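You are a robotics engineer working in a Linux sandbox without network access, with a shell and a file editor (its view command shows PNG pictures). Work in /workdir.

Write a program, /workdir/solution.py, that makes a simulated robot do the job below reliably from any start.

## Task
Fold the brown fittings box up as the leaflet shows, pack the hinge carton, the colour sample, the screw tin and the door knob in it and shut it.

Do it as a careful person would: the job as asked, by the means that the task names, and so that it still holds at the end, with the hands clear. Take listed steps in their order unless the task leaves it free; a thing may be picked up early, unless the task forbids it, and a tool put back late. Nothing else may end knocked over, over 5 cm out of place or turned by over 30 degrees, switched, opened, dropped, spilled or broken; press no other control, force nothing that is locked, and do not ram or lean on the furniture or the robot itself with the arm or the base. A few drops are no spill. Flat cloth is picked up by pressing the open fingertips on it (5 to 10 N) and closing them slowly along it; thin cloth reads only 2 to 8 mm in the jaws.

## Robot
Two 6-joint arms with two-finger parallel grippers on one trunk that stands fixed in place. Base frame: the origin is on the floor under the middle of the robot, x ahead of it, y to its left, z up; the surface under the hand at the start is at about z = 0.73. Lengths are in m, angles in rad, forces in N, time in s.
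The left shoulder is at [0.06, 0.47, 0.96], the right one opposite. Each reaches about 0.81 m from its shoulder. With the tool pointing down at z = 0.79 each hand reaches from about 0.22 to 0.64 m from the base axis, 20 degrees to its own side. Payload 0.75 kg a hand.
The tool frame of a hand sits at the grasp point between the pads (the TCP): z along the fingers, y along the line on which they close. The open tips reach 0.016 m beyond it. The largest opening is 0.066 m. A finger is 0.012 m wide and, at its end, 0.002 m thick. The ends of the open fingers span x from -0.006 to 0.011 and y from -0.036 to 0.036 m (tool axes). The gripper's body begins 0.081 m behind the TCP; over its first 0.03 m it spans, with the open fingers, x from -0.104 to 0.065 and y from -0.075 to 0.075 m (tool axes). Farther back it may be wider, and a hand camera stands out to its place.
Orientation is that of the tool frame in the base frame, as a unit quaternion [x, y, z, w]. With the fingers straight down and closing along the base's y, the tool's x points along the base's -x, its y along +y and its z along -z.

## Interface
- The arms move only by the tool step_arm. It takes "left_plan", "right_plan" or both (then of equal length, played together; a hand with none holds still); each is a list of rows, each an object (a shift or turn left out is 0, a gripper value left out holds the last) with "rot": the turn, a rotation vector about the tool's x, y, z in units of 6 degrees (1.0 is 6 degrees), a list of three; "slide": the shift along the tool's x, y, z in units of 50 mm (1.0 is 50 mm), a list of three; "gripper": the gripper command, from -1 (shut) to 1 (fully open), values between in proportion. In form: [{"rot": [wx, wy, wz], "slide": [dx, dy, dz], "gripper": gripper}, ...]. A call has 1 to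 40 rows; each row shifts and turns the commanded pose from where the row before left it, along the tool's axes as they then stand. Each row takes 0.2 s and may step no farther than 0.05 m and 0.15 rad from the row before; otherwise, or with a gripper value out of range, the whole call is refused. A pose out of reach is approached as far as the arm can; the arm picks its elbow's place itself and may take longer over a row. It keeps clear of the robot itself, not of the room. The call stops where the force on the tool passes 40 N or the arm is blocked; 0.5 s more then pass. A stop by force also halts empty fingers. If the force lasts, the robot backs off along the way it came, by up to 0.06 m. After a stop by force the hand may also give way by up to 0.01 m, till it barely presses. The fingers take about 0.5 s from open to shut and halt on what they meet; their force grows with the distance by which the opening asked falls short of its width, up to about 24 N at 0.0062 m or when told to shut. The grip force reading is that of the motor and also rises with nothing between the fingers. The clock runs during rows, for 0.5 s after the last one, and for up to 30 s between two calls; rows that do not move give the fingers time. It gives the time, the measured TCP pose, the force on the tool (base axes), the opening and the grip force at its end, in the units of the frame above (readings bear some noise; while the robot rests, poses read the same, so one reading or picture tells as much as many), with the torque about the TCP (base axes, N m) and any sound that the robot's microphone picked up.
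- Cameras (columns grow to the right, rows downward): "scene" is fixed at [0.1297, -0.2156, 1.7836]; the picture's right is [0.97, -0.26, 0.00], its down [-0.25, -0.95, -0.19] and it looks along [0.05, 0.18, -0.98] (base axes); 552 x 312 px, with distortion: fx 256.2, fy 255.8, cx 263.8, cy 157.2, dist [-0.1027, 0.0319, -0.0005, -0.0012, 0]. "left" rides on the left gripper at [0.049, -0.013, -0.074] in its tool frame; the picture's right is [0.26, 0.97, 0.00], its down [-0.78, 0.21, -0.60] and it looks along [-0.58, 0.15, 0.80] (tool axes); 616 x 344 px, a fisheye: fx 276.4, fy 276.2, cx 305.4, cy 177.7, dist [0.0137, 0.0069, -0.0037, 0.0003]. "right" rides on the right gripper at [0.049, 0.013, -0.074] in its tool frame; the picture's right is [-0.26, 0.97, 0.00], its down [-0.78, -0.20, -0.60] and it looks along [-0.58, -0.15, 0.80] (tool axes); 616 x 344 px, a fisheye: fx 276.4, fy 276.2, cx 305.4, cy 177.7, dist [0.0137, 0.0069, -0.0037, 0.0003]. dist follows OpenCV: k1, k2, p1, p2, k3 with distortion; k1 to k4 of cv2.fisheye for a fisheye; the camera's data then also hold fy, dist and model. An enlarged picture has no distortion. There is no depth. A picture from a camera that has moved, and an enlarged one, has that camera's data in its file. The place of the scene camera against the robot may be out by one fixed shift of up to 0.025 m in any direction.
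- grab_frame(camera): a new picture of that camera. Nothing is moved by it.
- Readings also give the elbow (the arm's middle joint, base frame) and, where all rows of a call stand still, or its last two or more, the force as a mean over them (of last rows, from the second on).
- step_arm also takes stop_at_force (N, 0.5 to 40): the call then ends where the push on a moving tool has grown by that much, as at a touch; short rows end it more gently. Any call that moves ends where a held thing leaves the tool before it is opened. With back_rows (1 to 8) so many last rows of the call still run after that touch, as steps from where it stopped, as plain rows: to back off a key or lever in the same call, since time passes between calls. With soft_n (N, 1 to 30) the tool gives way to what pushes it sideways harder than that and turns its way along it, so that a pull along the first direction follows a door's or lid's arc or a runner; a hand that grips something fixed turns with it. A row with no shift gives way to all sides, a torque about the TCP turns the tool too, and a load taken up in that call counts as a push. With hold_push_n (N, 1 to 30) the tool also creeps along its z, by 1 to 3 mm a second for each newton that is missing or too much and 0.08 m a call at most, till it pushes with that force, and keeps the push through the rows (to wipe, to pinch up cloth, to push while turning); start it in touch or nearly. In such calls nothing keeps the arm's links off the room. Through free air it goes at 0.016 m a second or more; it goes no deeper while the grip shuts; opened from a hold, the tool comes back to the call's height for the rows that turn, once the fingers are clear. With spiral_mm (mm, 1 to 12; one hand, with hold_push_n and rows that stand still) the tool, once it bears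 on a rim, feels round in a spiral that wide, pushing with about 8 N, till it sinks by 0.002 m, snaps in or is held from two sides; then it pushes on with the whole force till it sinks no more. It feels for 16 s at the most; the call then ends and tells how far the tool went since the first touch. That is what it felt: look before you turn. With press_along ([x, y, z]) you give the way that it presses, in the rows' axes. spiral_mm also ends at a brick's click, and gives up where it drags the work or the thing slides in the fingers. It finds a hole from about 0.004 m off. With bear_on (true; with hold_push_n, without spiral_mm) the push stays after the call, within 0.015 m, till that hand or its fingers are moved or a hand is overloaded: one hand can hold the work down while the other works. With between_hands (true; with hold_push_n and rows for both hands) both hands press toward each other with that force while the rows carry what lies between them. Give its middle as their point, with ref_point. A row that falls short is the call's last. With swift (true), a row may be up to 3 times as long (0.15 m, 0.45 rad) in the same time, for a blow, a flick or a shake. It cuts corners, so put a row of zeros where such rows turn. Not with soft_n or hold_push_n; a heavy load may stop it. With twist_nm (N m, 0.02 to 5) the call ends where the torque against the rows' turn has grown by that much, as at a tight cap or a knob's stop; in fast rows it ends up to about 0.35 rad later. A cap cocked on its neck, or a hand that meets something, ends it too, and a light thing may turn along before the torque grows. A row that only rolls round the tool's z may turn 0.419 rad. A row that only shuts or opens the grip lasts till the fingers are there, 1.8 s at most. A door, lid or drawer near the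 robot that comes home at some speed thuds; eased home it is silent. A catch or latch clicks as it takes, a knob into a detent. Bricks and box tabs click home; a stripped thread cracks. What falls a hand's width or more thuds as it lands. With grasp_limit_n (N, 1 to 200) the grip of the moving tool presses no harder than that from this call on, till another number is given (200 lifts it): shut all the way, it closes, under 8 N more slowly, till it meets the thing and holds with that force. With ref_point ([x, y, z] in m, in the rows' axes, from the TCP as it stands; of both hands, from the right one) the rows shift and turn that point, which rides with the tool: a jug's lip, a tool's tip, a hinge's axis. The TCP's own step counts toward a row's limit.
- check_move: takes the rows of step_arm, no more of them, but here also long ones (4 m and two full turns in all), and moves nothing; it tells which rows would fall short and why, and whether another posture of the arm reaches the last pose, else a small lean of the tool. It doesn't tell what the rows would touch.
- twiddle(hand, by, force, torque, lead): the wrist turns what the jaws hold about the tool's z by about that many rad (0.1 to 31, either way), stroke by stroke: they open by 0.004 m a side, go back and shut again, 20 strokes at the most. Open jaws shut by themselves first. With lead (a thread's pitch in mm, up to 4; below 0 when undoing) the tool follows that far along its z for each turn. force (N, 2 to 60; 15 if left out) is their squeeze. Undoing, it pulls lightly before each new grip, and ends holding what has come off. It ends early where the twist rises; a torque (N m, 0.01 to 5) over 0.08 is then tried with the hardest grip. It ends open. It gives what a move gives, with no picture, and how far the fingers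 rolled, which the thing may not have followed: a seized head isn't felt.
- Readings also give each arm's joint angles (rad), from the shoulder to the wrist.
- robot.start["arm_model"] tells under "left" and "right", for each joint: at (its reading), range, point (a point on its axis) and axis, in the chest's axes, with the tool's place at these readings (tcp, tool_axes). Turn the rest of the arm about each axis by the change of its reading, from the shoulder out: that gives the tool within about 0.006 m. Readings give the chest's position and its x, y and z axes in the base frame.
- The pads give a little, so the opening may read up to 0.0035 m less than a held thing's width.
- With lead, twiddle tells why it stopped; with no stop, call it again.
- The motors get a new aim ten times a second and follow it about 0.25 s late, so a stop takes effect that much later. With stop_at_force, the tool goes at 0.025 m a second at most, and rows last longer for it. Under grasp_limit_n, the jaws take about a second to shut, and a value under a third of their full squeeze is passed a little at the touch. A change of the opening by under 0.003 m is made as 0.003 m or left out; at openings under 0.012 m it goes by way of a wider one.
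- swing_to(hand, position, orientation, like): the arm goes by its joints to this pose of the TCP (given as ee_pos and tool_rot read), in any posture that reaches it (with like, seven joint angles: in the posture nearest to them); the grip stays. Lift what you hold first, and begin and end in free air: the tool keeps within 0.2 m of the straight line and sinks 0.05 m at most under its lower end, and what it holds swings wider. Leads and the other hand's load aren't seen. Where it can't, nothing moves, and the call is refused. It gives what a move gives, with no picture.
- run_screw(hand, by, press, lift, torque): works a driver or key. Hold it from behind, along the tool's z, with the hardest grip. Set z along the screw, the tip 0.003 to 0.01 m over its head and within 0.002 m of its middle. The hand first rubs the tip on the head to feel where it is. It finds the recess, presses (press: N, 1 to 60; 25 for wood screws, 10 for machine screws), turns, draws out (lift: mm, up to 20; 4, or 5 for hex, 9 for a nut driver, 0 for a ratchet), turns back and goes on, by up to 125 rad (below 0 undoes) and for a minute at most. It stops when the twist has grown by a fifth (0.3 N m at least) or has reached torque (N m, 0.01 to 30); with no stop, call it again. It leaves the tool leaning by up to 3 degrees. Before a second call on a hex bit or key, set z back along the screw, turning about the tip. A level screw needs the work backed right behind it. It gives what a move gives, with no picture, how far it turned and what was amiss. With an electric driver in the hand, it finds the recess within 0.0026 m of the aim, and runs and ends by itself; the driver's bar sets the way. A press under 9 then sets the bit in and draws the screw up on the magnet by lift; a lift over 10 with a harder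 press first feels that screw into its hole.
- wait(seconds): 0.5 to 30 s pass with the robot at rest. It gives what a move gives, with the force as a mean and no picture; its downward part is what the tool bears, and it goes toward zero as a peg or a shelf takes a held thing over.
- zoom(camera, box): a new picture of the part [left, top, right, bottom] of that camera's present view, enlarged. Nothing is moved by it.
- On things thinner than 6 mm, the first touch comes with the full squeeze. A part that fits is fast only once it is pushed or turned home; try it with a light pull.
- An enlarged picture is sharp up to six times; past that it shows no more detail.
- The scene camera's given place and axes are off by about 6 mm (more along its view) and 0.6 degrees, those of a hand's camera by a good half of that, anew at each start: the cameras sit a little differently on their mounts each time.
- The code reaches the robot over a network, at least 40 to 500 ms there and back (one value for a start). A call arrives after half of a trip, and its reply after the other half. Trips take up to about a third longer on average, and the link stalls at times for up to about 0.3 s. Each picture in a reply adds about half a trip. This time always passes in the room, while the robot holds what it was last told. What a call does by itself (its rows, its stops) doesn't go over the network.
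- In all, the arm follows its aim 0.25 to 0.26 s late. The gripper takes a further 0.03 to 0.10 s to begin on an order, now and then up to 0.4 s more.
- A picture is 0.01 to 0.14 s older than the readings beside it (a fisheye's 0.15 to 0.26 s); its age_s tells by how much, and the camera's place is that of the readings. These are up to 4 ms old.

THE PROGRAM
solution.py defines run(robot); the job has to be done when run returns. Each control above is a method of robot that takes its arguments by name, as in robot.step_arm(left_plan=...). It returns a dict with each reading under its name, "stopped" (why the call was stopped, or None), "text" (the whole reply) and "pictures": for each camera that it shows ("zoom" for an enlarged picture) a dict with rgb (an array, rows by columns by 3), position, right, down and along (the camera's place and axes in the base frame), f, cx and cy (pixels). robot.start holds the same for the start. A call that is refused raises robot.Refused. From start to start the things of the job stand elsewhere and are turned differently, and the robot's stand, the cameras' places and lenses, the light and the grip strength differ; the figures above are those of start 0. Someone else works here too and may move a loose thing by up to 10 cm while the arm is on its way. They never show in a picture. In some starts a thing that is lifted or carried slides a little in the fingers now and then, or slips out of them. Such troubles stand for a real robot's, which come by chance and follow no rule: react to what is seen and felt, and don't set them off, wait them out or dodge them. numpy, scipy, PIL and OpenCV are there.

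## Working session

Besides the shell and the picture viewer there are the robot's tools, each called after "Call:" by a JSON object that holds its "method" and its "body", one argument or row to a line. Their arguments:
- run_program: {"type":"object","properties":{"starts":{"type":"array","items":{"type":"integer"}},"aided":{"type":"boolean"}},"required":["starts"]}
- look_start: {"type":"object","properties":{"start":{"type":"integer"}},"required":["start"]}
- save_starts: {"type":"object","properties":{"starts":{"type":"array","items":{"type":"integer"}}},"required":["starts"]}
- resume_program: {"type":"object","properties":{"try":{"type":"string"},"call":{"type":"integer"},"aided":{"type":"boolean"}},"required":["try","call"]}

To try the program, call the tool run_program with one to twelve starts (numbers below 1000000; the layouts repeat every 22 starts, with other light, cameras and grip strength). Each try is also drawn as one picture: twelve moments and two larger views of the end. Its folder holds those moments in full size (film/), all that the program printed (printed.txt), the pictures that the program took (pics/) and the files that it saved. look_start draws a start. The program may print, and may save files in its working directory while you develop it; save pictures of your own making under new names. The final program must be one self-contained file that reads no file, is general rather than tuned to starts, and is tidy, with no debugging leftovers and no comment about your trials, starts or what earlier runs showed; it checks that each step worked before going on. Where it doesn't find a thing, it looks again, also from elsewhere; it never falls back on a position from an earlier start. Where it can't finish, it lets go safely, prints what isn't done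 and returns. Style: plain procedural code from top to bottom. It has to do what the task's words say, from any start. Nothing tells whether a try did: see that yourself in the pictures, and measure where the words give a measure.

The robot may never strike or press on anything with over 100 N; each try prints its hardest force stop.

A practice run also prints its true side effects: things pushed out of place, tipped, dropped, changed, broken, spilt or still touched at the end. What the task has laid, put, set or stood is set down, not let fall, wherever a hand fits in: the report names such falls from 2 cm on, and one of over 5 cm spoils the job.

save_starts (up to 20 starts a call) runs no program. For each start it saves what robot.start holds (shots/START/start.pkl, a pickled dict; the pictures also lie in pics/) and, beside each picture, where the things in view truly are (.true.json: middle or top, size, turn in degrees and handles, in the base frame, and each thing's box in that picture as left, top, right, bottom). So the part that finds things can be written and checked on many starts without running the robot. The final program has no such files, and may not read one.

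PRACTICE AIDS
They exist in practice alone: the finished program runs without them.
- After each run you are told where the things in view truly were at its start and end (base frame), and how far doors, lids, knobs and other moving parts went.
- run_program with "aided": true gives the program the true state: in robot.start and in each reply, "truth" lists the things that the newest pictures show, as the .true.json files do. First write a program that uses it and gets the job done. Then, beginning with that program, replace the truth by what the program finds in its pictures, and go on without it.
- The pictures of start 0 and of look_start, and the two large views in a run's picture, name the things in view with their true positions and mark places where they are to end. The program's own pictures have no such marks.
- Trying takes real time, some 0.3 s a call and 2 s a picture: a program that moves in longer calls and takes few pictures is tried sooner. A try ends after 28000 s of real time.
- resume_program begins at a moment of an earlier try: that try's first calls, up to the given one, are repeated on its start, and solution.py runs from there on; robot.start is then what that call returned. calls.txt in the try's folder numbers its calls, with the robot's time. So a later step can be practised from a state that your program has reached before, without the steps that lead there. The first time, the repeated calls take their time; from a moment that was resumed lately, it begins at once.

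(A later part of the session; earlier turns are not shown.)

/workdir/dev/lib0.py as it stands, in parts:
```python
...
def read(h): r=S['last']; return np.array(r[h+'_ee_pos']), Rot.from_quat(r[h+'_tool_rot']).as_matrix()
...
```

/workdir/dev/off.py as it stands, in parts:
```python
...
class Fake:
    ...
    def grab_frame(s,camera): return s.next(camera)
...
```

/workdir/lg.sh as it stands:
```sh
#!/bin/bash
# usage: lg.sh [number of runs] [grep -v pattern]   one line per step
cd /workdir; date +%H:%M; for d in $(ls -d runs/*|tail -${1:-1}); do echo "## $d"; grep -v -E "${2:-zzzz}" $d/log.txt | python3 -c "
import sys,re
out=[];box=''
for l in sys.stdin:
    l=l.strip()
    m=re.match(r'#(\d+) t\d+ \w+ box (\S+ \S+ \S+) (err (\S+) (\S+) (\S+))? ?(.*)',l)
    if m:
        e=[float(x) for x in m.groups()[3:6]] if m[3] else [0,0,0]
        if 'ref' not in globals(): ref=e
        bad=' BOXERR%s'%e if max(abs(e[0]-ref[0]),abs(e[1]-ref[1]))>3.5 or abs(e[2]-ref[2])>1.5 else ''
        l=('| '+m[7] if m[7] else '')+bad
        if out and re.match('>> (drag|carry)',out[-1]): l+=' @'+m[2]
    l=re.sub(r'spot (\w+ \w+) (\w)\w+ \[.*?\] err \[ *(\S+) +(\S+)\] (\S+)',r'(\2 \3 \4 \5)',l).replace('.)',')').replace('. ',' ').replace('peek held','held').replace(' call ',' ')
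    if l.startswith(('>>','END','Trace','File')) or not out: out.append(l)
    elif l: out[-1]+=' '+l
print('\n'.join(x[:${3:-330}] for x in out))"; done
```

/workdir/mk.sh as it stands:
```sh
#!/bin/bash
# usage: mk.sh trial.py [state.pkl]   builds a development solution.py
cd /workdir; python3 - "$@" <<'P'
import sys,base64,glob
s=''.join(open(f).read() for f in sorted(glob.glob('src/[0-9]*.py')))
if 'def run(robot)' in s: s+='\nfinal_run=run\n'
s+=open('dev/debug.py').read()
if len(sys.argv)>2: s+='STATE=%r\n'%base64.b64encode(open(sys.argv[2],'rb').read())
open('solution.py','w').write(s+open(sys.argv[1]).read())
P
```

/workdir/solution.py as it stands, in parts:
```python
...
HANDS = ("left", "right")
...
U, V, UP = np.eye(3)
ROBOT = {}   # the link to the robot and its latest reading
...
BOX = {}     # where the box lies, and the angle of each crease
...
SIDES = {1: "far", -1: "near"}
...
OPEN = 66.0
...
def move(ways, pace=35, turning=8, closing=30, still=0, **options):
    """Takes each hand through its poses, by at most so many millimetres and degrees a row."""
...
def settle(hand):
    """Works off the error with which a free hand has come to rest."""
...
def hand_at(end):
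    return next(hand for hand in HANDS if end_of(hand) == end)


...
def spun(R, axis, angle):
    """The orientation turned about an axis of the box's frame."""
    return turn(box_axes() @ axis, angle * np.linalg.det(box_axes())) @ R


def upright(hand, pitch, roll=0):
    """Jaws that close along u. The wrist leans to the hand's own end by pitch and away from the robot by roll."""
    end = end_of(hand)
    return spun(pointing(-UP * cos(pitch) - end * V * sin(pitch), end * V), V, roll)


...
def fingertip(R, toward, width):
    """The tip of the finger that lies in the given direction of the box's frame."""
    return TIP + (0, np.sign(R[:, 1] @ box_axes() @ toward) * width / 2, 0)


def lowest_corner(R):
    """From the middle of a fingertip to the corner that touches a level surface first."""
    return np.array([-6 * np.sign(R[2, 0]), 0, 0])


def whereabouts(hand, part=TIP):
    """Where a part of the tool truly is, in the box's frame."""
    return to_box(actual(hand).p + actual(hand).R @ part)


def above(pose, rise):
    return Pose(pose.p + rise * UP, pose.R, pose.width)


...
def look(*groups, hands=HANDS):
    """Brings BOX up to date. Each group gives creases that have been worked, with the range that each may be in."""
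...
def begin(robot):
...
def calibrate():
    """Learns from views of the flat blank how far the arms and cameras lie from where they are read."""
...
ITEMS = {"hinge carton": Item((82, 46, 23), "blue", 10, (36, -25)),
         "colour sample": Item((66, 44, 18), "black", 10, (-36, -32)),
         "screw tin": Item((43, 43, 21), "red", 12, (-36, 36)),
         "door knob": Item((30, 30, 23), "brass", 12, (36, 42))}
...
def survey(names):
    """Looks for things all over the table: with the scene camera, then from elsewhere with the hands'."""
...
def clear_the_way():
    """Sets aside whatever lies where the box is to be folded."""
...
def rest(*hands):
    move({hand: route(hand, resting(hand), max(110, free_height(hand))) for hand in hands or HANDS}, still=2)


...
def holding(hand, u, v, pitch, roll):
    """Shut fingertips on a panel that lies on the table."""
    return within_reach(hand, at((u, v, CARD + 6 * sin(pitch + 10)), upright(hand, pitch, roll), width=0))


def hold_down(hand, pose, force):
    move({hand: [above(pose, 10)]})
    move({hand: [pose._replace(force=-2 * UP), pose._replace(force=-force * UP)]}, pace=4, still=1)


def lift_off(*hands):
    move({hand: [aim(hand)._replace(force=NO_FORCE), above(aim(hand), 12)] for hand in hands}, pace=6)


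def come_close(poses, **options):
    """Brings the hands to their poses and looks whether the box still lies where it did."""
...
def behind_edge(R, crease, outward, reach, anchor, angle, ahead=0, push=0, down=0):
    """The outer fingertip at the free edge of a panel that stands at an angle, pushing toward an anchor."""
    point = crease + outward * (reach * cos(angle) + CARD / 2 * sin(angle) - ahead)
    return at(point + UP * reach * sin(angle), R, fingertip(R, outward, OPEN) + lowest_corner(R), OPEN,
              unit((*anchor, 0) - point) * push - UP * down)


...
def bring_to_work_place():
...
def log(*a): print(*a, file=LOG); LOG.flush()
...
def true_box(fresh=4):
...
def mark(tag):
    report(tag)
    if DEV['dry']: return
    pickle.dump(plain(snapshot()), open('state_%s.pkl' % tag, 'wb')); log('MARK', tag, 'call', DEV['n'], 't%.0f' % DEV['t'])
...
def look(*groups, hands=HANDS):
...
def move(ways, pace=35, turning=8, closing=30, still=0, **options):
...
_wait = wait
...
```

```bash
cd /workdir; cat dev/debug.py dev/t2.py dev/t3.py; cat dev/ops.py
```

```text
# ================================================================ development only
import pickle, os, sys, time, traceback, base64, zlib
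np.set_printoptions(precision=1, suppress=True, linewidth=200)
LOG = open('log.txt', 'w'); DEV = {'n': 0, 'truth': {}, 'rec': 0, 'dry': False, 'cheat': False}
def log(*a): print(*a, file=LOG); LOG.flush()
class Link:
    def __init__(s, r): s.r = r; s.start = r.start; s.Refused = r.Refused; note(r.start)
    def __getattr__(s, k):
        def call(**kw):
            r = getattr(s.r, k)(**kw); DEV['n'] += 1; note(r)
            if k == 'step_arm':
                extra = [l for l in r['text'].split('\n') if not l.startswith(('left', 'right', 'chest', 'time_s', 'stops so far'))]
                if extra: log('   !!', str(extra)[:130])
            return r
        return call
def note(r):
    DEV['t'] = r.get('time_s', DEV.get('t', 0))
    for t in r.get('truth', []):
        n = t['name'].replace('brown fittings box', '').strip() or 'box'
        DEV['truth'][n] = dict(t, n=DEV['n'])
def true_box(fresh=4):
    T = DEV['truth']
    if 'box' not in T: return None
    b = T['box']; heading = b['yaw'] - 90; c = np.array([*b['centre'][:2], 0.73]) * 1000
    m = np.sign(sin(heading)); ang = {}
    for n, t in T.items():
        if 'now' in t and t['n'] >= DEV['n'] - fresh:
            n = n.replace('lid wing', 'wing').replace('lid flap', 'flap').replace('left', 'far' if m > 0 else 'near').replace('right', 'near' if m > 0 else 'far')
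            ang[n] = t['now']
    return {'centre': c, 'heading': heading, 'angles': ang}
def short(n): return ''.join(w[0] for w in n.split()) if ' ' in n else n
def compare(tag, names=()):
    t = true_box(); s = '#%d t%.0f %s box %.0f %.0f %.1f' % (DEV['n'], DEV['t'], tag, *BOX['centre'][:2], BOX['heading'])
    if t:
        s += ' err %.1f %.1f %.1f ' % (*(BOX['centre'] - t['centre'])[:2], wrapped(BOX['heading'] - t['heading']))
        s += ' '.join('%s=%.0f(%.1f)' % (short(n), BOX['angles'][n], a) for n, a in t['angles'].items() if n in names or abs(a - BOX['angles'][n]) > 4)
    else: s += ' ' + ' '.join('%s=%.0f' % (short(n), BOX['angles'][n]) for n in names)
    log(s); return t
def snapshot(): return dict(ARM=ARM, CAMERA=CAMERA, BOX=BOX, PLACES=PLACES, truth=DEV['truth'], n=DEV['n'], clicks=ROBOT['clicks'], scene={k: v for k, v in ROBOT['link'].start['pictures']['scene'].items() if k != 'rgb'})
def plain(x):
    if isinstance(x, Pose): return ('Pose', tuple(x))
    if isinstance(x, dict): return {k: plain(v) for k, v in x.items()}
    return x
def unplain(x):
    if isinstance(x, tuple) and len(x) == 2 and isinstance(x[0], str) and x[0] == 'Pose': return Pose(*x[1])
    if isinstance(x, dict): return {k: unplain(v) for k, v in x.items()}
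    return x
def mark(tag):
    report(tag)
    if DEV['dry']: return
    pickle.dump(plain(snapshot()), open('state_%s.pkl' % tag, 'wb')); log('MARK', tag, 'call', DEV['n'], 't%.0f' % DEV['t'])
def load_state(st):
    st = unplain(st)
    for k in ('ARM', 'CAMERA', 'BOX', 'PLACES'): globals()[k].clear(); globals()[k].update(st[k])
    DEV.update(truth=st['truth'], n=st['n']); return st
def restore(robot):
    st = load_state(pickle.loads(base64.b64decode(STATE))); ROBOT.update(link=robot, reading=robot.start, clicks=st['clicks'])
    robot.start = dict(robot.start, pictures={'scene': dict(st['scene'], rgb=np.zeros((312, 552, 3), np.uint8))})
    if DEV['dry']: move({h: [aim(h)] for h in HANDS})
def rep(tag, h, part=TIP):
    if DEV['dry']: return
    a = aim(h); p = whereabouts(h, part)
    log('  ', tag, h[0], 'tip', p, 'err', p - to_box(a.p + a.R @ part), 'F', (box_axes().T @ reading(h, 'wrist_force')).round(), 'w %.1f' % opening(h))
_as_picture = as_picture; RAW = []
def as_picture(camera, data):
    p = _as_picture(camera, data)
    if data is not ROBOT['link'].start['pictures']['scene']: RAW.append((camera, data, {k: v for k, v in ROBOT['reading'].items() if 'joint' in k}))
    del RAW[:-6]; return p
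def record(kind, before, count, **more):
    DEV['rec'] += 1
    pics = [(c, dict(d, rgb=cv2.imencode('.png', d['rgb'])[1].tobytes()), r) for c, d, r in RAW[-count:]]
    pickle.dump(dict(state=before, pics=pics, truth=true_box(), things=dict(DEV['truth']), **more), open('rec_%03d_%s.pkl' % (DEV['rec'], kind), 'wb'))
def frozen(): return pickle.loads(pickle.dumps(plain(snapshot())))
_look = look
def look(*groups, hands=HANDS):
    names = [n for g in groups for n in g]
    if DEV['dry']:
        BOX['angles'] = {**BOX['angles'], **{n: DRY[n].pop(0) if len(DRY[n]) > 1 else DRY[n][0] for n in names}}; return
    before = frozen(); RAW.clear()
    try: _look(*groups, hands=hands)
    except RuntimeError as e:
        log('   look failed', e)
        if not DEV['cheat']: record('look', before, 6, groups=groups); raise
    record('look', before, 6, groups=groups); t = compare('look', names)
    if DEV['cheat'] and t:
        BOX['angles'] = {**BOX['angles'], **t['angles']}
        if length(BOX['centre'] - t['centre']) > 10 or abs(wrapped(BOX['heading'] - t['heading'])) > 2.5: BOX.update(centre=t['centre'], heading=t['heading']); log('   (pose from truth)')
_sighting = sighting
def sighting(hand, first):
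    before = frozen(); s = _sighting(hand, first); record('calib', before, 1)
    if s is None: log('   no sighting', hand)
    return s
_spot_item = spot_item
def spot_item(picture, name, middle, radius):
    before = frozen(); ok = _spot_item(picture, name, middle, radius); t = DEV['truth'].get(name)
    if picture is not DEV.get('pic'): record('item', before, 1, name=name, middle=middle, radius=radius); DEV['pic'] = picture
    if ok: log('   spot', name, picture['camera'], PLACES[name][0][:2], *(('err', PLACES[name][0][:2] - np.array(t['centre'][:2]) * 1000, round(wrapped(PLACES[name][1] - t['yaw'], 180)) * (not is_round(name))) if t else ()))
    return ok
# ---- design-time clearance model
BODY = np.array([[-30, 30, -75, 75, -111, -81], [-35, 35, -35, 35, -200, -111], [-120, -30, -24, 24, -145, -85], [30, 68, -33, 33, -105, -70], [-28, 28, -63, 63, -81, -50]], float)
GRID = np.vstack([np.stack(np.meshgrid(*[np.linspace(b[2 * i], b[2 * i + 1], 4) for i in range(3)]), -1).reshape(-1, 3) for b in BODY[:4]])
def hand_points(w): return np.vstack([GRID, [[x * (6 + 22 * t), s * (w / 2 + o * (2 + 28 * t)), 16 - 71 * t] for t in np.linspace(0, 1, 5) for s in (1, -1) for x in (1, -1) for o in (0, 1)]])
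def watch():
    pts = {h: aim(h).p + hand_points(aim(h).width) @ aim(h).R.T for h in HANDS}; best = 1e9
    for h, o in (HANDS, HANDS[::-1]):
        L = (pts[h] - aim(o).p) @ aim(o).R; d = np.maximum(BODY[None, :, 0::2] - L[:, None], L[:, None] - BODY[None, :, 1::2])
        best = min(best, (length(np.maximum(d, 0)) + np.minimum(d.max(2), 0)).min())
    out = {'hands': best}
    for h in HANDS:
        q = ARM[h]['q']; n = h[0]
        out[n + 'table'] = pts[h][:256, 2].min() - TABLE; out[n + 'plat'] = np.maximum(pts[h][:, 0] - 160, pts[h][:, 2] - 830).min()
        out[n + 'reach'] = 606 - length(to_wrist(h, aim(h))); out[n + 'q4'] = abs(q[4]) * 50
        out.update({n + 'lim%d' % j: 100 * min(q[j] - JOINT_RANGE[j, 0], JOINT_RANGE[j, 1] - q[j]) for j in range(6)})
        if BOX: DEV.setdefault('low', []).append(to_box(pts[h][pts[h][:, 2] < TABLE + 35]))
    m = DEV.setdefault('min', {})
    for k, v in out.items(): m[k] = min(m.get(k, 1e9), v)
def report(tag):
    if DEV['dry']: log('==', tag, {k: round(v) for k, v in DEV.pop('min', {}).items() if v < 18}, 'rows', DEV.pop('rows', 0))
_move = move
def move(ways, pace=35, turning=8, closing=30, still=0, **options):
    if not DEV['dry']: return _move(ways, pace, turning, closing, still, **options)
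    rows = {h: in_rows(aim(h), way, pace, turning, closing) for h, way in ways.items()}; n = max(map(len, rows.values()))
    for i in range(n):
        for h, poses in rows.items():
            pose = poses[min(i, len(poses) - 1)]; q = inverse(h, pose, ARM[h]['q'])
            if np.abs(q - ARM[h]['q']).max() > 0.35: log('   jump', h, q - ARM[h]['q'])
            ARM[h].update(q=q, aim=pose)
        watch()
    DEV['rows'] = DEV.get('rows', 0) + n + still + 3
    ROBOT['reading'] = {h + k: v for h in HANDS for k, v in (('_joint angles', np.insert(ARM[h]['q'] - ARM[h]['offsets'], 2, 0)), ('_grip_width', max(aim(h).width, DEV.get('held', 2)) / 1000), ('_wrist_force', np.zeros(3)), ('_grasp_force', 10))}
_wait = wait
def wait(seconds):
    if not DEV['dry']: _wait(seconds)
def run(robot):
    try: trial(robot if DEV['dry'] else Link(robot))
    except Exception: log(traceback.format_exc()[-900:])
    log('END t%.0f calls %d cpu %.0f' % (DEV.get('t', 0), DEV['n'], time.process_time()))

def traced(name, tag=None):
    f = globals()[name]
    def g(*a, **k):
        label = name + ''.join('_%s' % str(x).replace(' ', '') for x in a if isinstance(x, (int, str)) and x not in HANDS)
        if not DEV['dry']:
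            DEV['marks'] = DEV.get('marks', 0) + 1; pickle.dump(plain(snapshot()), open('state_%d.pkl' % DEV['n'], 'wb')); log('>>', label, 'call', DEV['n'], 't%.0f' % DEV['t'])
        return f(*a, **k)
    globals()[name] = g
for _n in ('park', 'drag_blank', 'fold_side', 'fold_ear', 'bend_wall_top', 'raise_front', 'roll_front_over', 'raise_back', 'carry_box', 'fold_wing', 'fold_flap', 'pack', 'shut_lid'): traced(_n)
_print = print
def print(*a, **k):
    if 'file' not in k and __name__ != 'solution_offline' and 'link' in ROBOT and not DEV['dry']: _print('PRINT', *a, file=LOG); LOG.flush()
    _print(*a, **k)
def peek(tag, names, h=None, part=TIP):
    if DEV['dry'] or 'truth' not in ROBOT['link'].start: return
    ROBOT['link'].grab_frame(camera='scene'); t = true_box(0)
    log('   peek', tag, *['%s=%.0f' % (short(n), t['angles'][n]) for n in names if t and n in t['angles']], *(('tip', whereabouts(h, part)) if h else ()))
_w = wait
def wait(seconds):
    _w(seconds); peek('held', [n for n in NAMES[1:] if DEV.get('now', '') in (n,) or DEV.get('now') in ('wall top', 'front wall') and n in ('front wall', 'wall top', 'inner wall')])
_fold = fold
def fold(crease, *a): DEV['now'] = crease; _fold(crease, *a)
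def trial(robot):
    DEV['cheat'] = True; final_run(robot)
_mv = move; TR = {}
def move(ways, *a, **k):
    if TR.get('on') and len(ways) == 1 and len(list(ways.values())[0]) in (5, 8):
        h = list(ways)[0]
        for p in ways[h]:
            _mv({h: [p]}, *a, **{**k, 'still': 0}); t = TR['panel']; part = fingertip(t[0], t[2], opening(h)) + lowest_corner(t[0]); ROBOT['link'].grab_frame(camera='scene'); b = true_box(0)
            log('>>', (box_axes().T @ p.force).round(), b['angles'].get(TR['name']), whereabouts(h, part), 'box', to_box(b['centre'])[:2], 'F', (box_axes().T @ reading(h, 'wrist_force')).round(), (box_axes().T @ reading(other(h), 'wrist_force')).round(), 'w%.1f' % opening(h), rotation_vector(actual(h).R @ p.R.T))
        if len(ways[h]) == 5: take(h); take(other(h)); raise SystemExit
        take(h); take(other(h))
    else: _mv(ways, *a, **k)
_gu = get_under
def get_under(hand, panel, *c):
    TR.update(on=True, panel=panel, name=c[0]); return _gu(hand, panel, *c)
def trial(robot):
    restore(robot); DEV['cheat'] = True
    try: fold_side(-1)
    except SystemExit: pass
UP=np.array([0,0,1.]); EU=np.array([1.,0,0]); EV=np.array([0,1.,0])
def role(h): return 1 if h==S['F'] else -1
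def other(h): return HANDS[h=='left']
def upright(h,pitch,yaw=0):
    """fingers close along u; wrist leans to the hand's own end of the blank"""
    return spin(UP,yaw*role(h),ori(lean(0,-pitch*role(h)),(0,role(h),0)))
def natural(h,p,tilt=None):
    d=(p-shoulder(h))*[1,1,0]; r=np.linalg.norm(d); d/=r
    if tilt is None: tilt=np.clip(np.degrees(np.arcsin(np.clip((r-0.54)/0.216,0,1))),0,50)
    return frame(d*sin(tilt)-UP*cos(tilt),-d)
def rest(h): return at((-20,role(h)*(235 if h==S['F'] else 235),150),upright(h,15),w=66)
def rise(h,z=110):
    p,R=aim(h); return p+UP*max(0,z/1000+0.73-p[2]-R[2,2]*0.016),R,None
def over(wp,dz): return wp[0]+UP*dz/1000,wp[1],wp[2]
def hold(h,u,v,tilt=35,force=10):
    R=ori(lean(10,-tilt*role(h)),(0,role(h),0)); wp=at((u,v,2.6+6*sin(tilt+15)),R,w=0)
    go({h:[rise(h),over(wp,100),over(wp,10)]},free=True); go({h:[wp]},v=4,press={h:(0,0,-2)}); go(press={h:(0,0,-force)},still=1); rep('hold',h)
def leave(h,home=True):
    go({h:[over((*aim(h),None),10),rise(h)]+([rest(h)] if home else [])},press={h:(0,0,0)})
def drag(centre,yaw):
    F,L=S['F'],other(S['F']); spots={F:(0,60,0),L:(0,-215,0)}
    O0,A0=S['O'],S['A']; centre=np.array(centre)+0.008*unit(centre-O0[:2]); a=(yaw-np.degrees(np.arctan2(A0[0,1],-A0[1,1]))+180)%360-180
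    def place(h,t,dz=0):
        p=O0+(np.append(centre,0.73)-O0)*t+turn(UP,a*t)@A0@np.array(spots[h])/1000; R=natural(h,p)
        return p+UP*(2.6+dz+6*np.hypot(*R[:2,2]))/1000-R[:,2]*0.016,R,0
    go({h:[rise(h),place(h,0,100),place(h,0,10)] for h in HANDS},free=True); go({h:[place(h,0)] for h in HANDS},v=4)
    go(press={h:(0,0,-9) for h in HANDS},still=1)
    n=int(max(np.linalg.norm(place(h,1)[0]-place(h,0)[0]) for h in HANDS)/0.008)+2
    go({h:[place(h,t) for t in np.linspace(0,1,n)[1:]] for h in HANDS},still=1)
    set_box(centre,yaw)
    for h in HANDS: rep('dragged',h)
    go(press={h:(0,0,-3) for h in HANDS},still=1); go(press={h:(0,0,0) for h in HANDS})
    for h in HANDS: rep('eased',h)
    go({h:[place(h,1,10),place(h,1,110),rest(h)] for h in HANDS},free=True)
def within(h,wp,most=0.58):
    p,R,w=wp; tip=p+R[:,2]*0.016; d=tip-R[:,2]*0.216-shoulder(h); over=np.linalg.norm(d)-most
    if over>0: R=turn(np.cross(d,UP),np.degrees(over/0.216))@R
    return tip-R[:,2]*0.016,R,w
def squeeze(h): return S['last'].get(h+'_grasp_force',9)
def see(tag,cams=('scene',)):
    T=look(tag,cams); rebox(T); S.setdefault('ang',{}).update({k:t['now'] for k,t in T.items() if 'now' in t}); return T
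def pinch(h,crease,n,L,R0,bent,d=10.5,top=56,rho=-1.9,push=21,f=13):
    """one bite: the inner fingertip holds the parent panel d behind the crease; the outer one carries the flap's edge"""
    d=min(d,62.7-L*cos(bent)); n=np.array(n,float); axis=np.cross(UP,n); x=6*np.sign(-R0[2,0]) if abs(R0[2,0])>0.03 else 0
    def P(a,w,cmd=None,z=0): return at(np.array(crease)+n*(d+2)+UP*(3+z),spin(axis,a,R0),finger(R0,n,w+4,x),w if cmd is None else cmd)
    def show(t): log('  ',t,'w %.1f f %.1f'%(width(h),squeeze(h)),(S['A'].T@S['last'][h+'_wrist_force']).round(),'d %.1f'%((B(pose(h)[0]+pose(h)[1]@finger(R0,n,width(h),x)/1000)-crease)@n))
    def rolled(a0,a,w0,w1,cmd,z=0): return [P(a0+(a-a0)*t,w0+(w1-w0)*t,cmd,z) for t in np.linspace(0,1,int(abs(a-a0)/6)+2)[1:]]
    reach=L*cos(bent)+d; w0=min(66,reach+6); a=min(0,rho+bent/3)
    if np.linalg.norm(aim(h)[0]-P(a,w0)[0])>0.04: go({h:[rise(h),P(a,w0,z=100)]})
    go({h:[P(a,w0,z=15),P(a,w0,z=6)]},still=1,grasp_limit_n=f); settle(h); go({h:[P(a,w0)]},v=3); go({h:[P(a,w0)]},press={h:-UP*push},still=1)
    if bent<36:
        go({h:[P(a,reach,reach-7)]},still=3); w=width(h); show('shut')
        go({h:rolled(a,20,w,w-1,w-8)},w=3.1); show('roll'); go({h:rolled(20,top,w-1,w-2,w-8)},w=3.1,press={h:-UP*(push-4)}); show('roll'); squeeze(h)>2 and wait(6); w=width(h)
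        go({h:[P(top,w),P(top,min(66,w+12))]},g=5,press={h:-UP*14}); w=S['w'][h]
        go({h:[P(top,w,z=5)]+rolled(top,0,w,w,w,8)+[P(0,66,z=20)]},w=6.1,press={h:(0,0,0)})
    else:
        go({h:[P(a,reach),P(a,d+2)]},g=4,still=1,grasp_limit_n=200); show('closed')
        go({h:rolled(0,min(52,top),d+2,d-2,d-2)},w=3.1,press={h:-UP*(push-4)}); wait(12); show('over')
        go({h:rolled(min(52,top),10,d-2,d+4,d+4)+[P(5,45)]},g=6,press={h:-UP*14}); go({h:[P(5,45,z=8),P(5,45,z=70)]},press={h:(0,0,0)})
def fold(names,h,crease,n,L,R0,enough=55,**kw):
    for i in range(7):
        bent=sum(S.get('ang',{}).get(k,0) for k in names) if not S.get('dry') else (0,20,45,69)[i]
        if bent>enough: return
        if np.linalg.norm(W(np.array(crease)-np.array(n)*60)[0])<0.226 and not S.get('dry'): leave(h); drag((0.392,0.04),180); see('dragged')
        pinch(h,crease,n,L,R0,bent,rho=(-1.9,-1.3,-2.6)[i%3],**kw); see(names[0],('scene',h))
    raise RuntimeError('no fold')
def side(s,h,pitch=8): return fold(['left side' if s>0 else 'right side'],h,(s*91.5,role(h)*55,0),(-s,0,0),51,upright(h,pitch,5*s))
def ear(s,h,top=152,r=36,z=38):
    """grasps the ear at hand h's end of side s and turns it about its crease"""
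    e=role(h); C=np.array([s*91.5,e*83.3,z])
    def P(a,w,dz=0,out=0): return within(h,at(C+np.array([-s*sin(a)*r+s*out,e*cos(a)*r,dz]),spin(UP,s*e*a,R0),w=w))
    R0=upright(h,0); q=posture(h,P(0,0))
    for a in range(0,top+1,8): q=ik(h,*P(a,0)[:2],q)
    if abs(q[5])>2.95: R0=spin(UP,180,R0)
    go({h:[rise(h)]+rolling(h,P(-15,46,70))+[P(-15,46)]},w=8.4,grasp_limit_n=200); settle(h)
    go({h:[P(-15,0)]},g=9,still=2); log('   ear w %.1f'%width(h))
    go({h:[P(a,0) for a in np.linspace(-15,top,22)[1:]]},w=8.4); rep('ear',h); wait(10)
    go({h:[P(a,0) for a in np.linspace(top,90,10)[1:]]+[P(90,30),P(90,30,70)]},w=8.4,g=10); report('ear %d'%s); return see('ear',(h,other(h)))
def posture(h,wp):
    q=ik(h,*wp[:2],np.zeros(6))
    if q[4]<0: q=q*[1,1,1,1,-1,1]+[0,0,0,np.pi,0,np.pi]
    return (q+np.pi)%(2*np.pi)-np.pi
def rolling(h,wp,z=110):
    """way to wp along which the joints move evenly"""
    a=rise(h,z); q0=ik(h,*a[:2],S['q'][h]); q1=posture(h,wp); out=[]; n=int(max(np.abs(q1-q0).max()/0.13,np.linalg.norm(wp[0]-a[0])/0.035))+1
    for t in np.linspace(0,1,n+1)[1:]:
        p,R=fk(h,q0+(q1-q0)*t); p[2]=a[0][2]+(wp[0][2]-a[0][2])*t; out.append((p,R,wp[2]))
    return out
def across(h,tilt,pitch=0):
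    """fingers close along v; tilt leans the wrist toward the front"""
    return spin(EU,-tilt,ori(lean(pitch,0),(-1,0,0)))
def inner_point(a,b,s):
    return np.array([0,86.6,1.3])+sum(l*np.array([0,cos(t),sin(t)]) for l,t in ((51,a),(6.8,a+b/2),(s,a+b)))
def lift_front(h,b0=66):
    P=lambda a,b,w,s=31: at(inner_point(a,b,s),across(h,90-a-b),w=w)
    go({h:[rise(h),P(0,b0,40,100),P(0,b0,40)]},grasp_limit_n=200); go({h:[P(0,b0,0)]},still=3); log('   grip %.1f'%width(h))
    go({h:[P(75*t,b0+(42-b0)*t,0) for t in np.linspace(0,1,11)[1:]]}); look('lifted',(h,other(h)))
    go({h:[P(75-40*t,42+(b0-42)*t,0) for t in np.linspace(0,1,6)[1:]]+[P(35,b0,30),P(35,b0,30,80)]},g=10); return see('front',(h,other(h)))
def jaws(h,lo,up,cmd=None,u=0,pitch=0):
    d=np.subtract(up,lo); w=np.hypot(*d); m=np.add(up,lo)/2
    return at((u,*m),across(h,np.degrees(np.arctan2(d[1],-d[0])),pitch),w=w if cmd is None else cmd)
def roll_over(h):
    J=lambda *a,**k: jaws(h,*a,**k); cams=('scene',)
    def show(t): log('   w %.1f f %.0f'%(width(h),squeeze(h))); rep(t,h); look(t,cams)
    go({h:[over(J((193,19),(170,52)),70),J((193,19),(170,52))]})
    go({h:[J((163,23),(140,56)),J((138,33),(115,66)),J((94,33),(69,66))]},v=8,still=1); show('a')
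    go({h:[J((89,25),(52,50))]},v=5,w=4,still=1); show('b')
    go({h:[J((88.5,19),(50,32)),J((88.5,17),(55,20))]},v=5,w=4,still=1); show('c')
    go({h:[J((88.5,21),(68,25))]},v=4,w=4,still=1); show('d')
    go({h:[J((88.5,22),(77.5,24))]},v=4,w=4,g=4,still=3); show('e')
    go({h:[J((88.5,20),(78.5,20),0)]},v=4,w=4,g=4,still=3); show('e')
    go(press={h:(0,0,-15)},still=3); show('f')
    go({h:[(*aim(h),13)]},press={h:(0,0,0)},still=2,g=5); show('light')
    go({h:[(*aim(h),40)]},still=2,g=5); go({h:[rise(h)]}); show('open')
def sweep(s,h,bent=70,t=12):
    """pushes side s over and down with the outer finger, far enough for it to spring back to upright"""
    R=upright(h,10); ref=finger(R,(s,0,0),50)
    P=lambda d,z: within(h,at((s*(91.5-d),role(h)*35,z),R,ref,50)); d0=-51*cos(bent)-10; z0=min(36,51*sin(bent)-12)
    go({h:[rise(h),P(d0,90),P(d0,z0)]},grasp_limit_n=200); go({h:[P(0,40),P(20,38),P(31,31),P(37,25)]},v=8)
    N=np.array([-s*0.4,0,-0.92])
    for f in (4,9,13,16,19,22,25,28):
        go({h:[P(39,22)]},press={h:N*f},still=2); p=B(pose(h)[0]+pose(h)[1]@ref/1000); a=180-np.degrees(np.arctan2(p[2]-2.8,91.5-s*p[0])); log('   press',f,round(a,1)); look('swept',(other(h),))
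        if S.get('dry') or a>147: break
    go(press={h:N*f*0.55}); wait(t); look('swept',(other(h),))
    go({h:[P(33,30),P(18,40),P(-5,50),P(-10,90)]},v=12,press={h:(0,0,0)}); see('side',(other(h),))
def slope(a): return np.array([0,-cos(a),sin(a)])
def lid_point(a,b,s,c=0,f=0): return np.array([0,-86.6,1.3])+51*slope(a)+s*slope(a+b)+f*slope(a+b+c)
def tilted(p,t): c=np.array([0,87.9,0]); return c+turn(EU,-t)@(np.array(p)-c)
def front_grip(h,t,w,dz=0): return at(tilted((0,83.2,16+dz),t),across(h,t),w=w)
def flap_grip(h,a,b,c,w,f=20,t=0,off=0): return within(h,at(tilted(lid_point(a,b,163,c,f),t),across(h,a+b+c+t+off-90),w=w))
def ang(k): return S['ang'].get(k,0) if not S.get('dry') else {"back wall":32,"lid":0}.get(k,0)
def back_up(F,L,t=18):
    go({F:[rise(F),front_grip(F,0,34,70),front_grip(F,0,34)]},grasp_limit_n=200); go({F:[front_grip(F,0,0)]},g=6,still=2); log('   wall %.1f'%width(F))
    G=lambda w,f=20: flap_grip(L,-3,-2,0,w,f,t,10)
    go({L:[rise(L)]+rolling(L,over(G(60,80),40))})
    go({F:[front_grip(F,x,0) for x in np.linspace(0,t,7)[1:]]},w=3); see('tilted',(L,))
    go({L:[G(60,80),G(60)]}); go({L:[G(0)]},g=10,still=2); log('   flap %.1f'%width(L))
    n=np.linspace(0,1,13)[1:]
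    go({F:[front_grip(F,t*(1-x),0) for x in n],L:[flap_grip(L,-3+33*x,-2*(1-x),0,0,20,t*(1-x),10*(1-x)) for x in n]},v=60); look('30',(F,))
    go({L:[flap_grip(L,a,0,0,0) for a in np.linspace(30,90,13)[1:]]}); wait(8); look('90',('scene',))
    go({L:[flap_grip(L,a,0,0,0) for a in np.linspace(90,52,8)[1:]]+[flap_grip(L,52,0,0,40),flap_grip(L,52,0,0,40,90)]},g=10); see('back',('scene',L))
def wing(s,h,top=158,t=32):
    cone=15
    a,b=ang('back wall'),ang('lid'); es=slope(a+b); en=slope(a+b+90); C=lid_point(a,b,124)+s*87*EU
    def P(x,w,back=0):
        out=s*EU*cos(x)+en*sin(x); z=-(es*cos(cone)+out*sin(cone))
        return at(C+t*out-z*back,ori(z,out*flip),w=w)
    best=[]
    for flip in (1,-1):
        q=posture(h,P(0,0)); worst=abs(q[5])
        for x in range(0,top+1,8): q=ik(h,*P(x,0)[:2],q); worst=max(worst,abs(q[5]))
        best.append((worst,flip))
    flip=min(best)[1]
    go({h:rolling(h,P(0,50,70))+[P(0,50)]},w=8.4); go({h:[P(0,0)]},g=9,still=2); log('   wing %.1f'%width(h))
    go({h:[P(x,0) for x in np.linspace(0,top,22)[1:]]},w=8.4); rep('wing',h); wait(10); look('turned',('scene',))
    go({h:[P(x,0) for x in np.linspace(top,88,10)[1:]]+[P(88,26),P(88,26,100)]},w=8.4,g=10); report('wing %d'%s); see('wing',('scene',h))
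def flap(h,top=105,low=28):
    a,b=ang('back wall'),ang('lid'); G=lambda a,c,w,f=24: flap_grip(h,a,b,c,w,f)
    go({h:rolling(h,G(a,0,50,110))+[G(a,-6,50)]},w=8.4); go({h:[G(a,-6,0)]},g=9,still=2); log('   flap %.1f'%width(h))
    go({h:[G(a+(low-b-a)*x,top*x,0) for x in np.linspace(0,1,15)[1:]]},w=7); rep('flap',h); wait(10); look('turned',('scene',))
    go({h:[G(low-b+(a+b-low)*x,top+(62-top)*x,0) for x in np.linspace(0,1,8)[1:]]+[G(a,62,30),G(a,62,30,80)]},w=7,g=10); see('flap',('scene',h))

def carry_box(F,centre,yaw):
    go({F:[front_grip(F,0,0,1)]}); set_box(centre,yaw); go({F:[front_grip(F,0,0,1),front_grip(F,0,0)]},v=8,w=2); settle(F); go({F:[front_grip(F,0,0,-3)]},press={F:(0,0,-8)}); see('moved')
def stretch(h,wp): return np.linalg.norm(wp[0]-wp[1][:,2]*0.2-shoulder(h))
def pack(h,t,size,spot,force):
    p=np.array(t['centre']); best=[]
    for yaw in ([t['yaw'],t['yaw']+180] if size[0]!=size[1] else np.degrees(np.arctan2(*(p-shoulder(h))[1::-1]))+np.array([0,180])):
        x=np.array([cos(yaw),sin(yaw),0])
        for tilt in range(-40,41,5):
            z=-UP*cos(tilt)+x*sin(tilt); R=frame(z,x); tip=np.array([p[0],p[1],0.73+0.004+0.006*abs(sin(tilt))])
            for sv in (1,-1):
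                R1=ori(-UP*cos(tilt)+sv*EV*sin(tilt),sv*EV); a=(tip-z*0.016,R,size[1]+20); b=at((*spot,2.6+4.5+6*abs(sin(tilt))),R1)
                best.append((abs(tilt)/50+sum(max(0,abs(posture(h,w)[5])-2.6)*10+100*max(0,stretch(h,w)-0.57) for w in (a,b)),len(best),a,b))
    _,_,a,b=min(best); a=(a[0],a[1],min(66,a[2])); hi=200
    go({h:[rise(h,hi)]+rolling(h,within(h,over(a,hi)),hi)+[within(h,over(a,40))]},w=8.4,v=40,grasp_limit_n=force); go({h:[over(a,8)]}); settle(h); go({h:[a]},v=4)
    go(grip={h:0},still=6); w=width(h); log('   item %.1f'%w); a=(a[0],a[1],0)
    go({h:[within(h,over(a,hi))]}); log('   lifted %.1f'%width(h),S['last'][h+'_wrist_force'])
    go({h:rolling(h,within(h,over(b,hi)),hi)+[over(b,70),over(b,10)]},w=8.4,v=40); settle(h); go({h:[b]},v=4,press={h:(0,0,-2)}); rep('put',h)
    go({h:[(*aim(h),w+10)]},g=5,still=1,press={h:(0,0,0)}); go({h:[over((*aim(h),None),70),within(h,rise(h,hi))]}); report('pack')
def poke(h,p,n,pitch,w=40):
    """open fingertips, side by side along u, touch a face with the outward normal n at p"""
    R=upright(h,pitch); return at(np.array(p)+np.array(n)*6*abs((S['A'].T@R[:,0])@n),R,w=w)
def on_lid(L,a,b,s,tilt,w,gap=0):
    R=across(L,-tilt); return at(lid_point(a,b,s)+slope(a+b-90)*(1.3+gap),R,finger(R,(0,1,1),w+2),w)
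def astride(L,b,s=45):
    up=lid_point(90,b,s)+slope(b)*1.3; d=up[1:]-(-88,34); return on_lid(L,90,b,s,np.degrees(np.arctan2(d[1],d[0])),np.hypot(*d)-3)
def shut(F,L):
    a=ang('back wall')+ang('lid') if not S.get('dry') else 33; n=np.linspace(0,1,12)[1:]
    stop=poke(F,(0,88,30),EV,40)
    go({F:[rise(F)]+rolling(F,over(poke(F,(0,110,30),EV,40),100))+[poke(F,(0,110,30),EV,40),stop]},w=8.4,grasp_limit_n=200)
    go({L:[rise(L,220)]+rolling(L,over(on_lid(L,a,0,250,78,20,25),60),220)+[on_lid(L,a,0,230,78,20,25),on_lid(L,a,0,140,78,20,15)]},w=8.4); report('ready')
    go({L:[on_lid(L,a+(90-a)*x,0,140-100*x,78-18*x,20+34*x) for x in n]}); report('up'); see('up',('scene',))
    go({L:[on_lid(L,90,66*x,40+5*x,60-18*x,54) for x in n]+[astride(L,66)]}); report('68'); see('68',('scene',F)); mark('68')
def tuck(F,L):
    def J(b,c,a,f): return jaws(F,(lid_point(90,b,163,c,f)+slope(b+c)*1.3)[1:],(lid_point(90,b,163-a)+slope(b)*1.3)[1:])
    go({F:[poke(F,(0,150,40),EV,40),poke(F,(0,160,130),EV,40)]}); wp=over(J(69,45,24,39),45)
    go({F:rolling(F,(wp[0]+S['A'][:,1]*0.04,*wp[1:]),150)+[wp]},w=8.4); go({F:[J(69,45,24,39)]},v=8,still=1); look('on',('scene',))
    go({F:[J(69,c,a,f) for c,a,f in ((60,24,35),(70,24,31),(80,24,28),(90,23,25),(100,23,23),(108,22,22),(116,22,22))]},v=8,g=4,still=2); log('  w %.1f f %.1f'%(width(F),squeeze(F))); look('pushed',('scene',F))
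    go({F:[J(b,114,22,22) for b in (73,76,80)]},v=6); report('in'); look('in',('scene',F))
    go({L:[astride(L,80)]},v=6,press={L:(0,0,-2)}); wp=aim(F)
    go({F:[(wp[0]-wp[1][:,2]*0.02,wp[1],None),(wp[0]-wp[1][:,2]*0.07,wp[1],None)]},v=8); look('left',('scene',F))
    go({L:[astride(L,b) for b in (85,90)]},v=4); go(press={L:(0,0,-9)},still=2); look('pressed',('scene',F)); wait(12)
    go({L:[over((*aim(L),None),60)]+rolling(L,rest(L))},press={L:(0,0,0)}); see('shut',('scene',F)); wait(20); see('later',('scene',F))
```

```bash
cd /workdir; ls runs | tail -12; for r in runs/06[0-3]*; do echo $r; ls $r/state_* | tr '\n' ' ' | sed 's#runs/[^ ]*/##g'; echo; done; ./lg.sh 5 "spot" 260 | head -90
```

```text
059_start11
059_start12
059_start14
059_start21
060_start12
060_start14
060_start2
061_start2
062_start12
062_start14
062_start2
063_start12
runs/060_start12
state_106.pkl state_125.pkl state_138.pkl state_151.pkl state_172.pkl state_185.pkl state_204.pkl state_226.pkl state_247.pkl state_265.pkl state_283.pkl state_304.pkl state_310.pkl state_32.pkl state_50.pkl state_64.pkl state_78.pkl state_92.pkl 
runs/060_start14
state_101.pkl state_123.pkl state_151.pkl state_171.pkl state_189.pkl state_210.pkl state_216.pkl state_32.pkl state_52.pkl state_65.pkl state_88.pkl 
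runs/060_start2
state_105.pkl state_124.pkl state_137.pkl state_150.pkl state_173.pkl state_186.pkl state_199.pkl state_222.pkl state_248.pkl state_261.pkl state_284.pkl state_305.pkl state_32.pkl state_325.pkl state_346.pkl state_366.pkl state_372.pkl state_52.pkl state_66.pkl state_79.pkl state_92.pkl 
runs/061_start2
state_150.pkl state_195.pkl 
runs/062_start12
state_32.pkl state_51.pkl state_64.pkl state_77.pkl 
runs/062_start14
state_110.pkl state_146.pkl state_166.pkl state_185.pkl state_203.pkl state_218.pkl state_231.pkl state_248.pkl state_279.pkl state_298.pkl state_317.pkl state_32.pkl state_335.pkl state_52.pkl state_65.pkl state_97.pkl 
runs/062_start2
state_111.pkl state_147.pkl state_165.pkl state_185.pkl state_203.pkl state_220.pkl state_237.pkl state_265.pkl state_283.pkl state_303.pkl state_32.pkl state_324.pkl state_52.pkl state_65.pkl state_78.pkl 
runs/063_start12
state_77.pkl 
03:36
## runs/061_start2
>> fold_side_-1 150 t226 peek F[ 0  0 -6.] ns=0 tip [-149.9   55.8    0.2] box [3.3 6.2] 0.7 F [-9  7 17.] peek F[ 5 -1 -6.] ns=0 tip [-150.6   56.5   -0.4] box [2.3 6.2] 0.7 F [-13   8  14.] peek F[10 -3 -6.] ns=0 tip [-139.6   56.5    1 ] box [4.4 5.3] 0.7 F
>> fold_side_1 195 t285 peek F[ 0  0 -6.] fs=0 tip [144.9  59.4   0.4] box [1.3 6.9] 0.6 F [13 -8  1.] peek F[-5 -1 -6.] fs=0 tip [143.1  59.5   0.1] box [1.3 6.9] 0.6 F [13 -3  2.] peek F[-10  -3  -6.] fs=0 tip [142.2  58.3   1.4] box [1.3 6.9] 0.6 F [3 6 2.]
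END t348 calls 241 cpu 3
## runs/062_start12
no sighting left
>> park_screwtin 32 t62
>> drag_blank 51 t100  @428 -104 57.9  @415 36 83.5
>> drag_blank 64 t123  @416 36 83.5  @410 38 87.2
>> fold_side_-1 77 t144 | ns=0(0.1) | ns=0(0.3) | ns=0(0.2) | ns=0(-0.0) PRINT the near side does not come up; looking again !! ['stopped in row 2 (right hand): the force on the tool passed its limit at 48 N (the readings are from after the stop); the comman P
END t224 calls 119 cpu 13
## runs/062_start14
>> park_hingecarton 32 t66
>> drag_blank 52 t108  @471 -38 278.3  @403 -38 -87.4
>> fold_side_-1 65 t132 | ns=26(22.7) held ns=151 | nfe=-24(-24.4) ns=92(90.0) nbe=-24(-24.4)
>> drag_blank 97 t202  @410 -36 -86.2  @403 -37 -88.9
>> fold_side_1 110 t225 | fs=15(17.0) held fs=158 | ffe=-37(-39.2) fs=95(94.0) fbe=-39(-39.2)
>> fold_ear_1_1 146 t300 held ffe=150 | ffe=90(89.7)
>> fold_ear_-1_1 166 t350 held nfe=149 | nfe=90(89.2)
>> fold_ear_1_-1 185 t400 held fbe=151 | fbe=92(89.9)
>> fold_ear_-1_-1 203 t451 PRINT the left arm cannot reach where it has to go; looking again | ns=88(76.9) nbe=68(73.2)
>> drag_blank 218 t489  @388 -63 -88.7  @393 -36 -91.2
>> fold_ear_-1_-1 231 t511 held nbe=147 | nbe=89(87.8)
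>> bend_wall_top 248 t556 look failed the box is not to be seen | wt=0(7.2) iw=-0(15.4) held fw=7 wt=26 iw=52 | wt=0(12.2) iw=43(28.0) fw=0(0.7)
>> bend_wall_top 279 t623 held fw=6 wt=24 iw=55 | wt=0(12.2) iw=45(30.3) fw=0(0.8)
>> bend_wall_top 298 t669 held fw=6 wt=24 iw=59 | wt=0(12.3) iw=47(32.6) fw=0(0.8)
>> bend_wall_top 317 t716 held fw=5 wt=23 iw=59 | wt=0(12.3) iw=47(32.7) fw=0(0.8)
>> bend_wall_top 335 t761 held fw=6 wt=24 iw=62 | wt=0(12.3) iw=49(34.4) fw=0(0.8) PRINT Not done: the wall top does not stay folded.
END t818 calls 357 cpu 39
## runs/062_start2
>> park_coloursample 32 t57
>> drag_blank 52 t91  @396 148 68.3  @400 43 86.4
>> drag_blank 65 t113  @399 43 86.4  @397 35 91.2
>> fold_side_-1 78 t131 | ns=11(11.1) held ns=148 | nbe=-19(-19.1) nfe=-19(-19.1) ns=89(88.5)
>> fold_side_1 111 t194 | fs=16(17.9) held fs=150 | fbe=-24(-23.4) ffe=-23(-23.4) fs=90(89.5)
>> fold_ear_1_1 147 t259 held ffe=150 | ffe=90(89.5)
>> fold_ear_-1_1 165 t302 held nfe=149 | nfe=89(88.9)
>> fold_ear_1_-1 185 t348 held fbe=151 | fbe=93(90.1)
>> fold_ear_-1_-1 203 t394 PRINT the right arm cannot reach where it has to go; looking again | nbe=70(72.5) ns=88(77.0)
>> fold_ear_-1_-1 220 t430 held nbe=147 | nbe=89(87.5)
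>> bend_wall_top 237 t470 | wt=16(4.5) iw=-0(19.0) held fw=7 wt=19 iw=60 | fw=0(0.7) wt=19(8.0) iw=21(32.8)
>> bend_wall_top 265 t527 held fw=6 wt=17 iw=64 | fw=0(0.8) wt=20(8.0) iw=24(35.6)
>> bend_wall_top 283 t567 held fw=5 wt=16 iw=66 | fw=0(0.8) wt=0(8.0) iw=47(37.1)
>> bend_wall_top 303 t609 held fw=4 wt=16 iw=71 | fw=0(0.9) wt=0(8.0) iw=50(40.3)
>> bend_wall_top 324 t652 held fw=3 wt=16 iw=72 | fw=0(0.8) wt=4(8.0) iw=47(40.8) PRINT Not done: the wall top does not stay folded.
END t703 calls 347 cpu 39
## runs/063_start12
>> fold_side_-1 77 t145
>> [ 0  0 -7.] 0.0 [-152.1   58    -1.3] box [1.3 6.1] F [-10  11  19.] [ 4  5 31.] w65.9 [ 0.8  0.5 -0.9]
>> [ 5 -1 -9.] 0.0 [-151.9   57.4   -1.1] box [1.3 6.1] F [-14  12  20.] [ 3  5 30.] w65.9 [ 1   0.7 -1.1]
>> [ 10  -3 -10.] 0.0 [-151.5   57.3   -0.8] box [1.3 6.1] F [-14   8  17.] [ 3  5 30.] w66.1 [ 1.1  0.6 -1.3]
>> [ 14  -4 -10.] -0.0 [-136.9   58.2    0.1] box [3.3 5.2] F [-12   4   3.] [ 4  5 30.] w65.9 [ 0  -0.7  0.1]
>> [ 14  -4 -10.] -0.0 [-136.7   58.4    0.1] box [3.3 5.2] F [-12   4   3.] [ 2  4 30.] w65.9 [ 0.1 -0.8  0.1]
>> [ 14  -4 -10.] -0.0 [-137.4   58.5   -0.8] box [3.3 5.2] F [-11   4   5.] [ 4  3 31.] w65.9 [ 0.2 -0.7 -0 ]
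>> [14 -4 -7.] 0.0 [-137.2   58.9   -0.8] box [3.3 5.2] F [-12   3   0.] [ 2  3 31.] w65.9 [ 0.2 -0.8 -0.3]
>> [14 -4 -5.] 0.1 [-137.3   58.7   -0.8] box [3.3 5.2] F [-9  4 -0.] [ 3  3 31.] w65.9 [ 0.2 -0.8 -0.8]
>> [14 -4 -3.] 3.0 [-136.4   57.5    2.6] box [3.3 5.2] F [-9  2 -6.] [ 3  3 30.] w65.9 [-0.1 -0.8 -0.5]
>> [14 -4 -1.] 11.6 [-135.8   57     9 ] box [3.4 4.2] F [-10   3  -7.] [ 2  3 31.] w65.9 [-0.1 -0.9 -0.5]
>> [14 -4 -2.] 18.6 [-133.6   57    15.6] box [4.4 4.3] F [-10   2  -7.] [ 3  3 31.] w65.9 [-0.2 -1  -0.7]
>> [14 -4 -3.] 3.3 [-108.6   59.7   31.5] box [4.4 4.3] F [ 1 -1 -5.] [ 2  2 32.] w65.9 [-1.6 -2.6  1.8]
>> [12 -4 -4.] 3.3 [-103.3   61.1   41.5] box [4.4 4.3] F [ 0 -1 -4.] [ 2  4 31.] w65.9 [-1.1 -2.2  1.4]
END t180 calls 115 cpu 1
```

```bash
cd /workdir; cat > dev/t4.py <<'E'
def ang(name):
    ROBOT['link'].grab_frame(camera='scene'); b = true_box(0); return b['angles'].get(name, np.nan) if b else np.nan
def attempt(s, roll, yaw, down):
    name, pusher, holder = f"{SIDES[s]} side", hand_at(1), hand_at(-1)
    R = spun(upright(pusher, 13 if s > 0 else 8, roll * s), UP, yaw * s)
    stay = (55, 0, 40, 12) if s < 0 else (-52, 0, 40, 0)
    panel = (R, np.array([91.5 * s, 55, 0]), s * U, 51, stay[:2]); part = fingertip(R, s * U, OPEN) + lowest_corner(R)
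    come_close({holder: above(holding(holder, *stay), 70), pusher: above(behind_edge(*panel, 0, -7), 70)}, grasp_limit_n=200)
    hold_down(holder, holding(holder, *stay), 25)
    move({pusher: [above(behind_edge(*panel, 0, -7), 8)]}, pace=15); settle(pusher)
    move({pusher: [behind_edge(*panel, 0, -7, 0, down)]}, pace=4, still=1)
    p0 = whereabouts(pusher, part); out = '>> %s r%d y%d d%d a0 %.1f start %.0f %.1f:' % (name[0], roll, yaw, down, BOX['angles'][name], 142.5 - s * p0[0], p0[2])
    def pos():
        p = whereabouts(pusher, part) - p0; return ' (%.0f %.1f)' % (-s * p[0], p[2])
    for push in (4, 9, 14):
        move({pusher: [behind_edge(*panel, 0, 0, push, down)]}, pace=3, still=1); out += pos()
    move({pusher: [behind_edge(*panel, 0, 0, 14, 10)]}, pace=3, still=1); out += ' seat' + pos()
    move({pusher: [behind_edge(*panel, 0, 0, 14, 5), behind_edge(*panel, 5, 0, 14, 2)]}, pace=3, still=1); out += ' lift' + pos()
    for w in (0, 2, 4):
        w and _wait(w); a = ang(name); out += ' %.1f' % a
    out += pos()
    move({pusher: [behind_edge(*panel, 0, 0, 8, 3), behind_edge(*panel, 0, -8, 0, 0), above(behind_edge(*panel, 0, -12), 20)]}, pace=6)
    lift_off(holder); log(out)
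def trial(robot):
    DEV['cheat'] = True; begin(robot); calibrate(); survey(ITEMS); clear_the_way(); bring_to_work_place(); mark('flat')
    for roll, yaw, down in ((4, 0, 4), (4, 10, 2), (4, 10, 5), (12, 10, 4), (6, 25, 4)):
        for s in (-1, 1):
            try: attempt(s, roll, yaw, down)
            except RuntimeError as e: log('>> trouble', str(e)[:80]); lift_off(*HANDS); rest(); look()
E
./mk.sh dev/t4.py; python3 -c "
import ast;ast.parse(open('solution.py').read())"; cat /tmp/dry.py
```

```text
import sys; sys.path.insert(0,'/workdir/dev'); from off import *
DEV['dry']=True
def places(): 
    for n in ITEMS:
        t=DEV['truth'].get(n)
        if t: PLACES[n]=(np.array(t['centre'])*1000,t['yaw'])
for k in map(int,sys.argv[1:]):
    s=shot(k); begin(Fake(s)); t=true_box(); BOX.update(t,angles=dict.fromkeys(NAMES[1:],0.)); m.stand_aside(); places(); log('####',k)
    m.DRY={n:[90] for n in NAMES}; m.DRY.update({'front wall':[0,30,90],'wall top':[40,40,86],'inner wall':[2,5,93],'back wall':[32],'lid':[0],'flap':[61],'far wing':[87],'near wing':[87]})
    def do(f,*a):
        try: f(*a)
        except RuntimeError as e: log('ERR',e)
        report(f.__name__+str(a))
    do(drag_blank)
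    for s in (-1,1): do(fold_side,s)
    for e in ENDS:
        for s in SIDES: do(fold_ear,s,e)
    do(bend_wall_top); do(raise_front); do(roll_front_over); DEV['held']=8; do(raise_back); do(carry_box)
    for s in SIDES: do(fold_wing,s)
    do(fold_flap); do(shut_lid)
print(open('log.txt').read())
```

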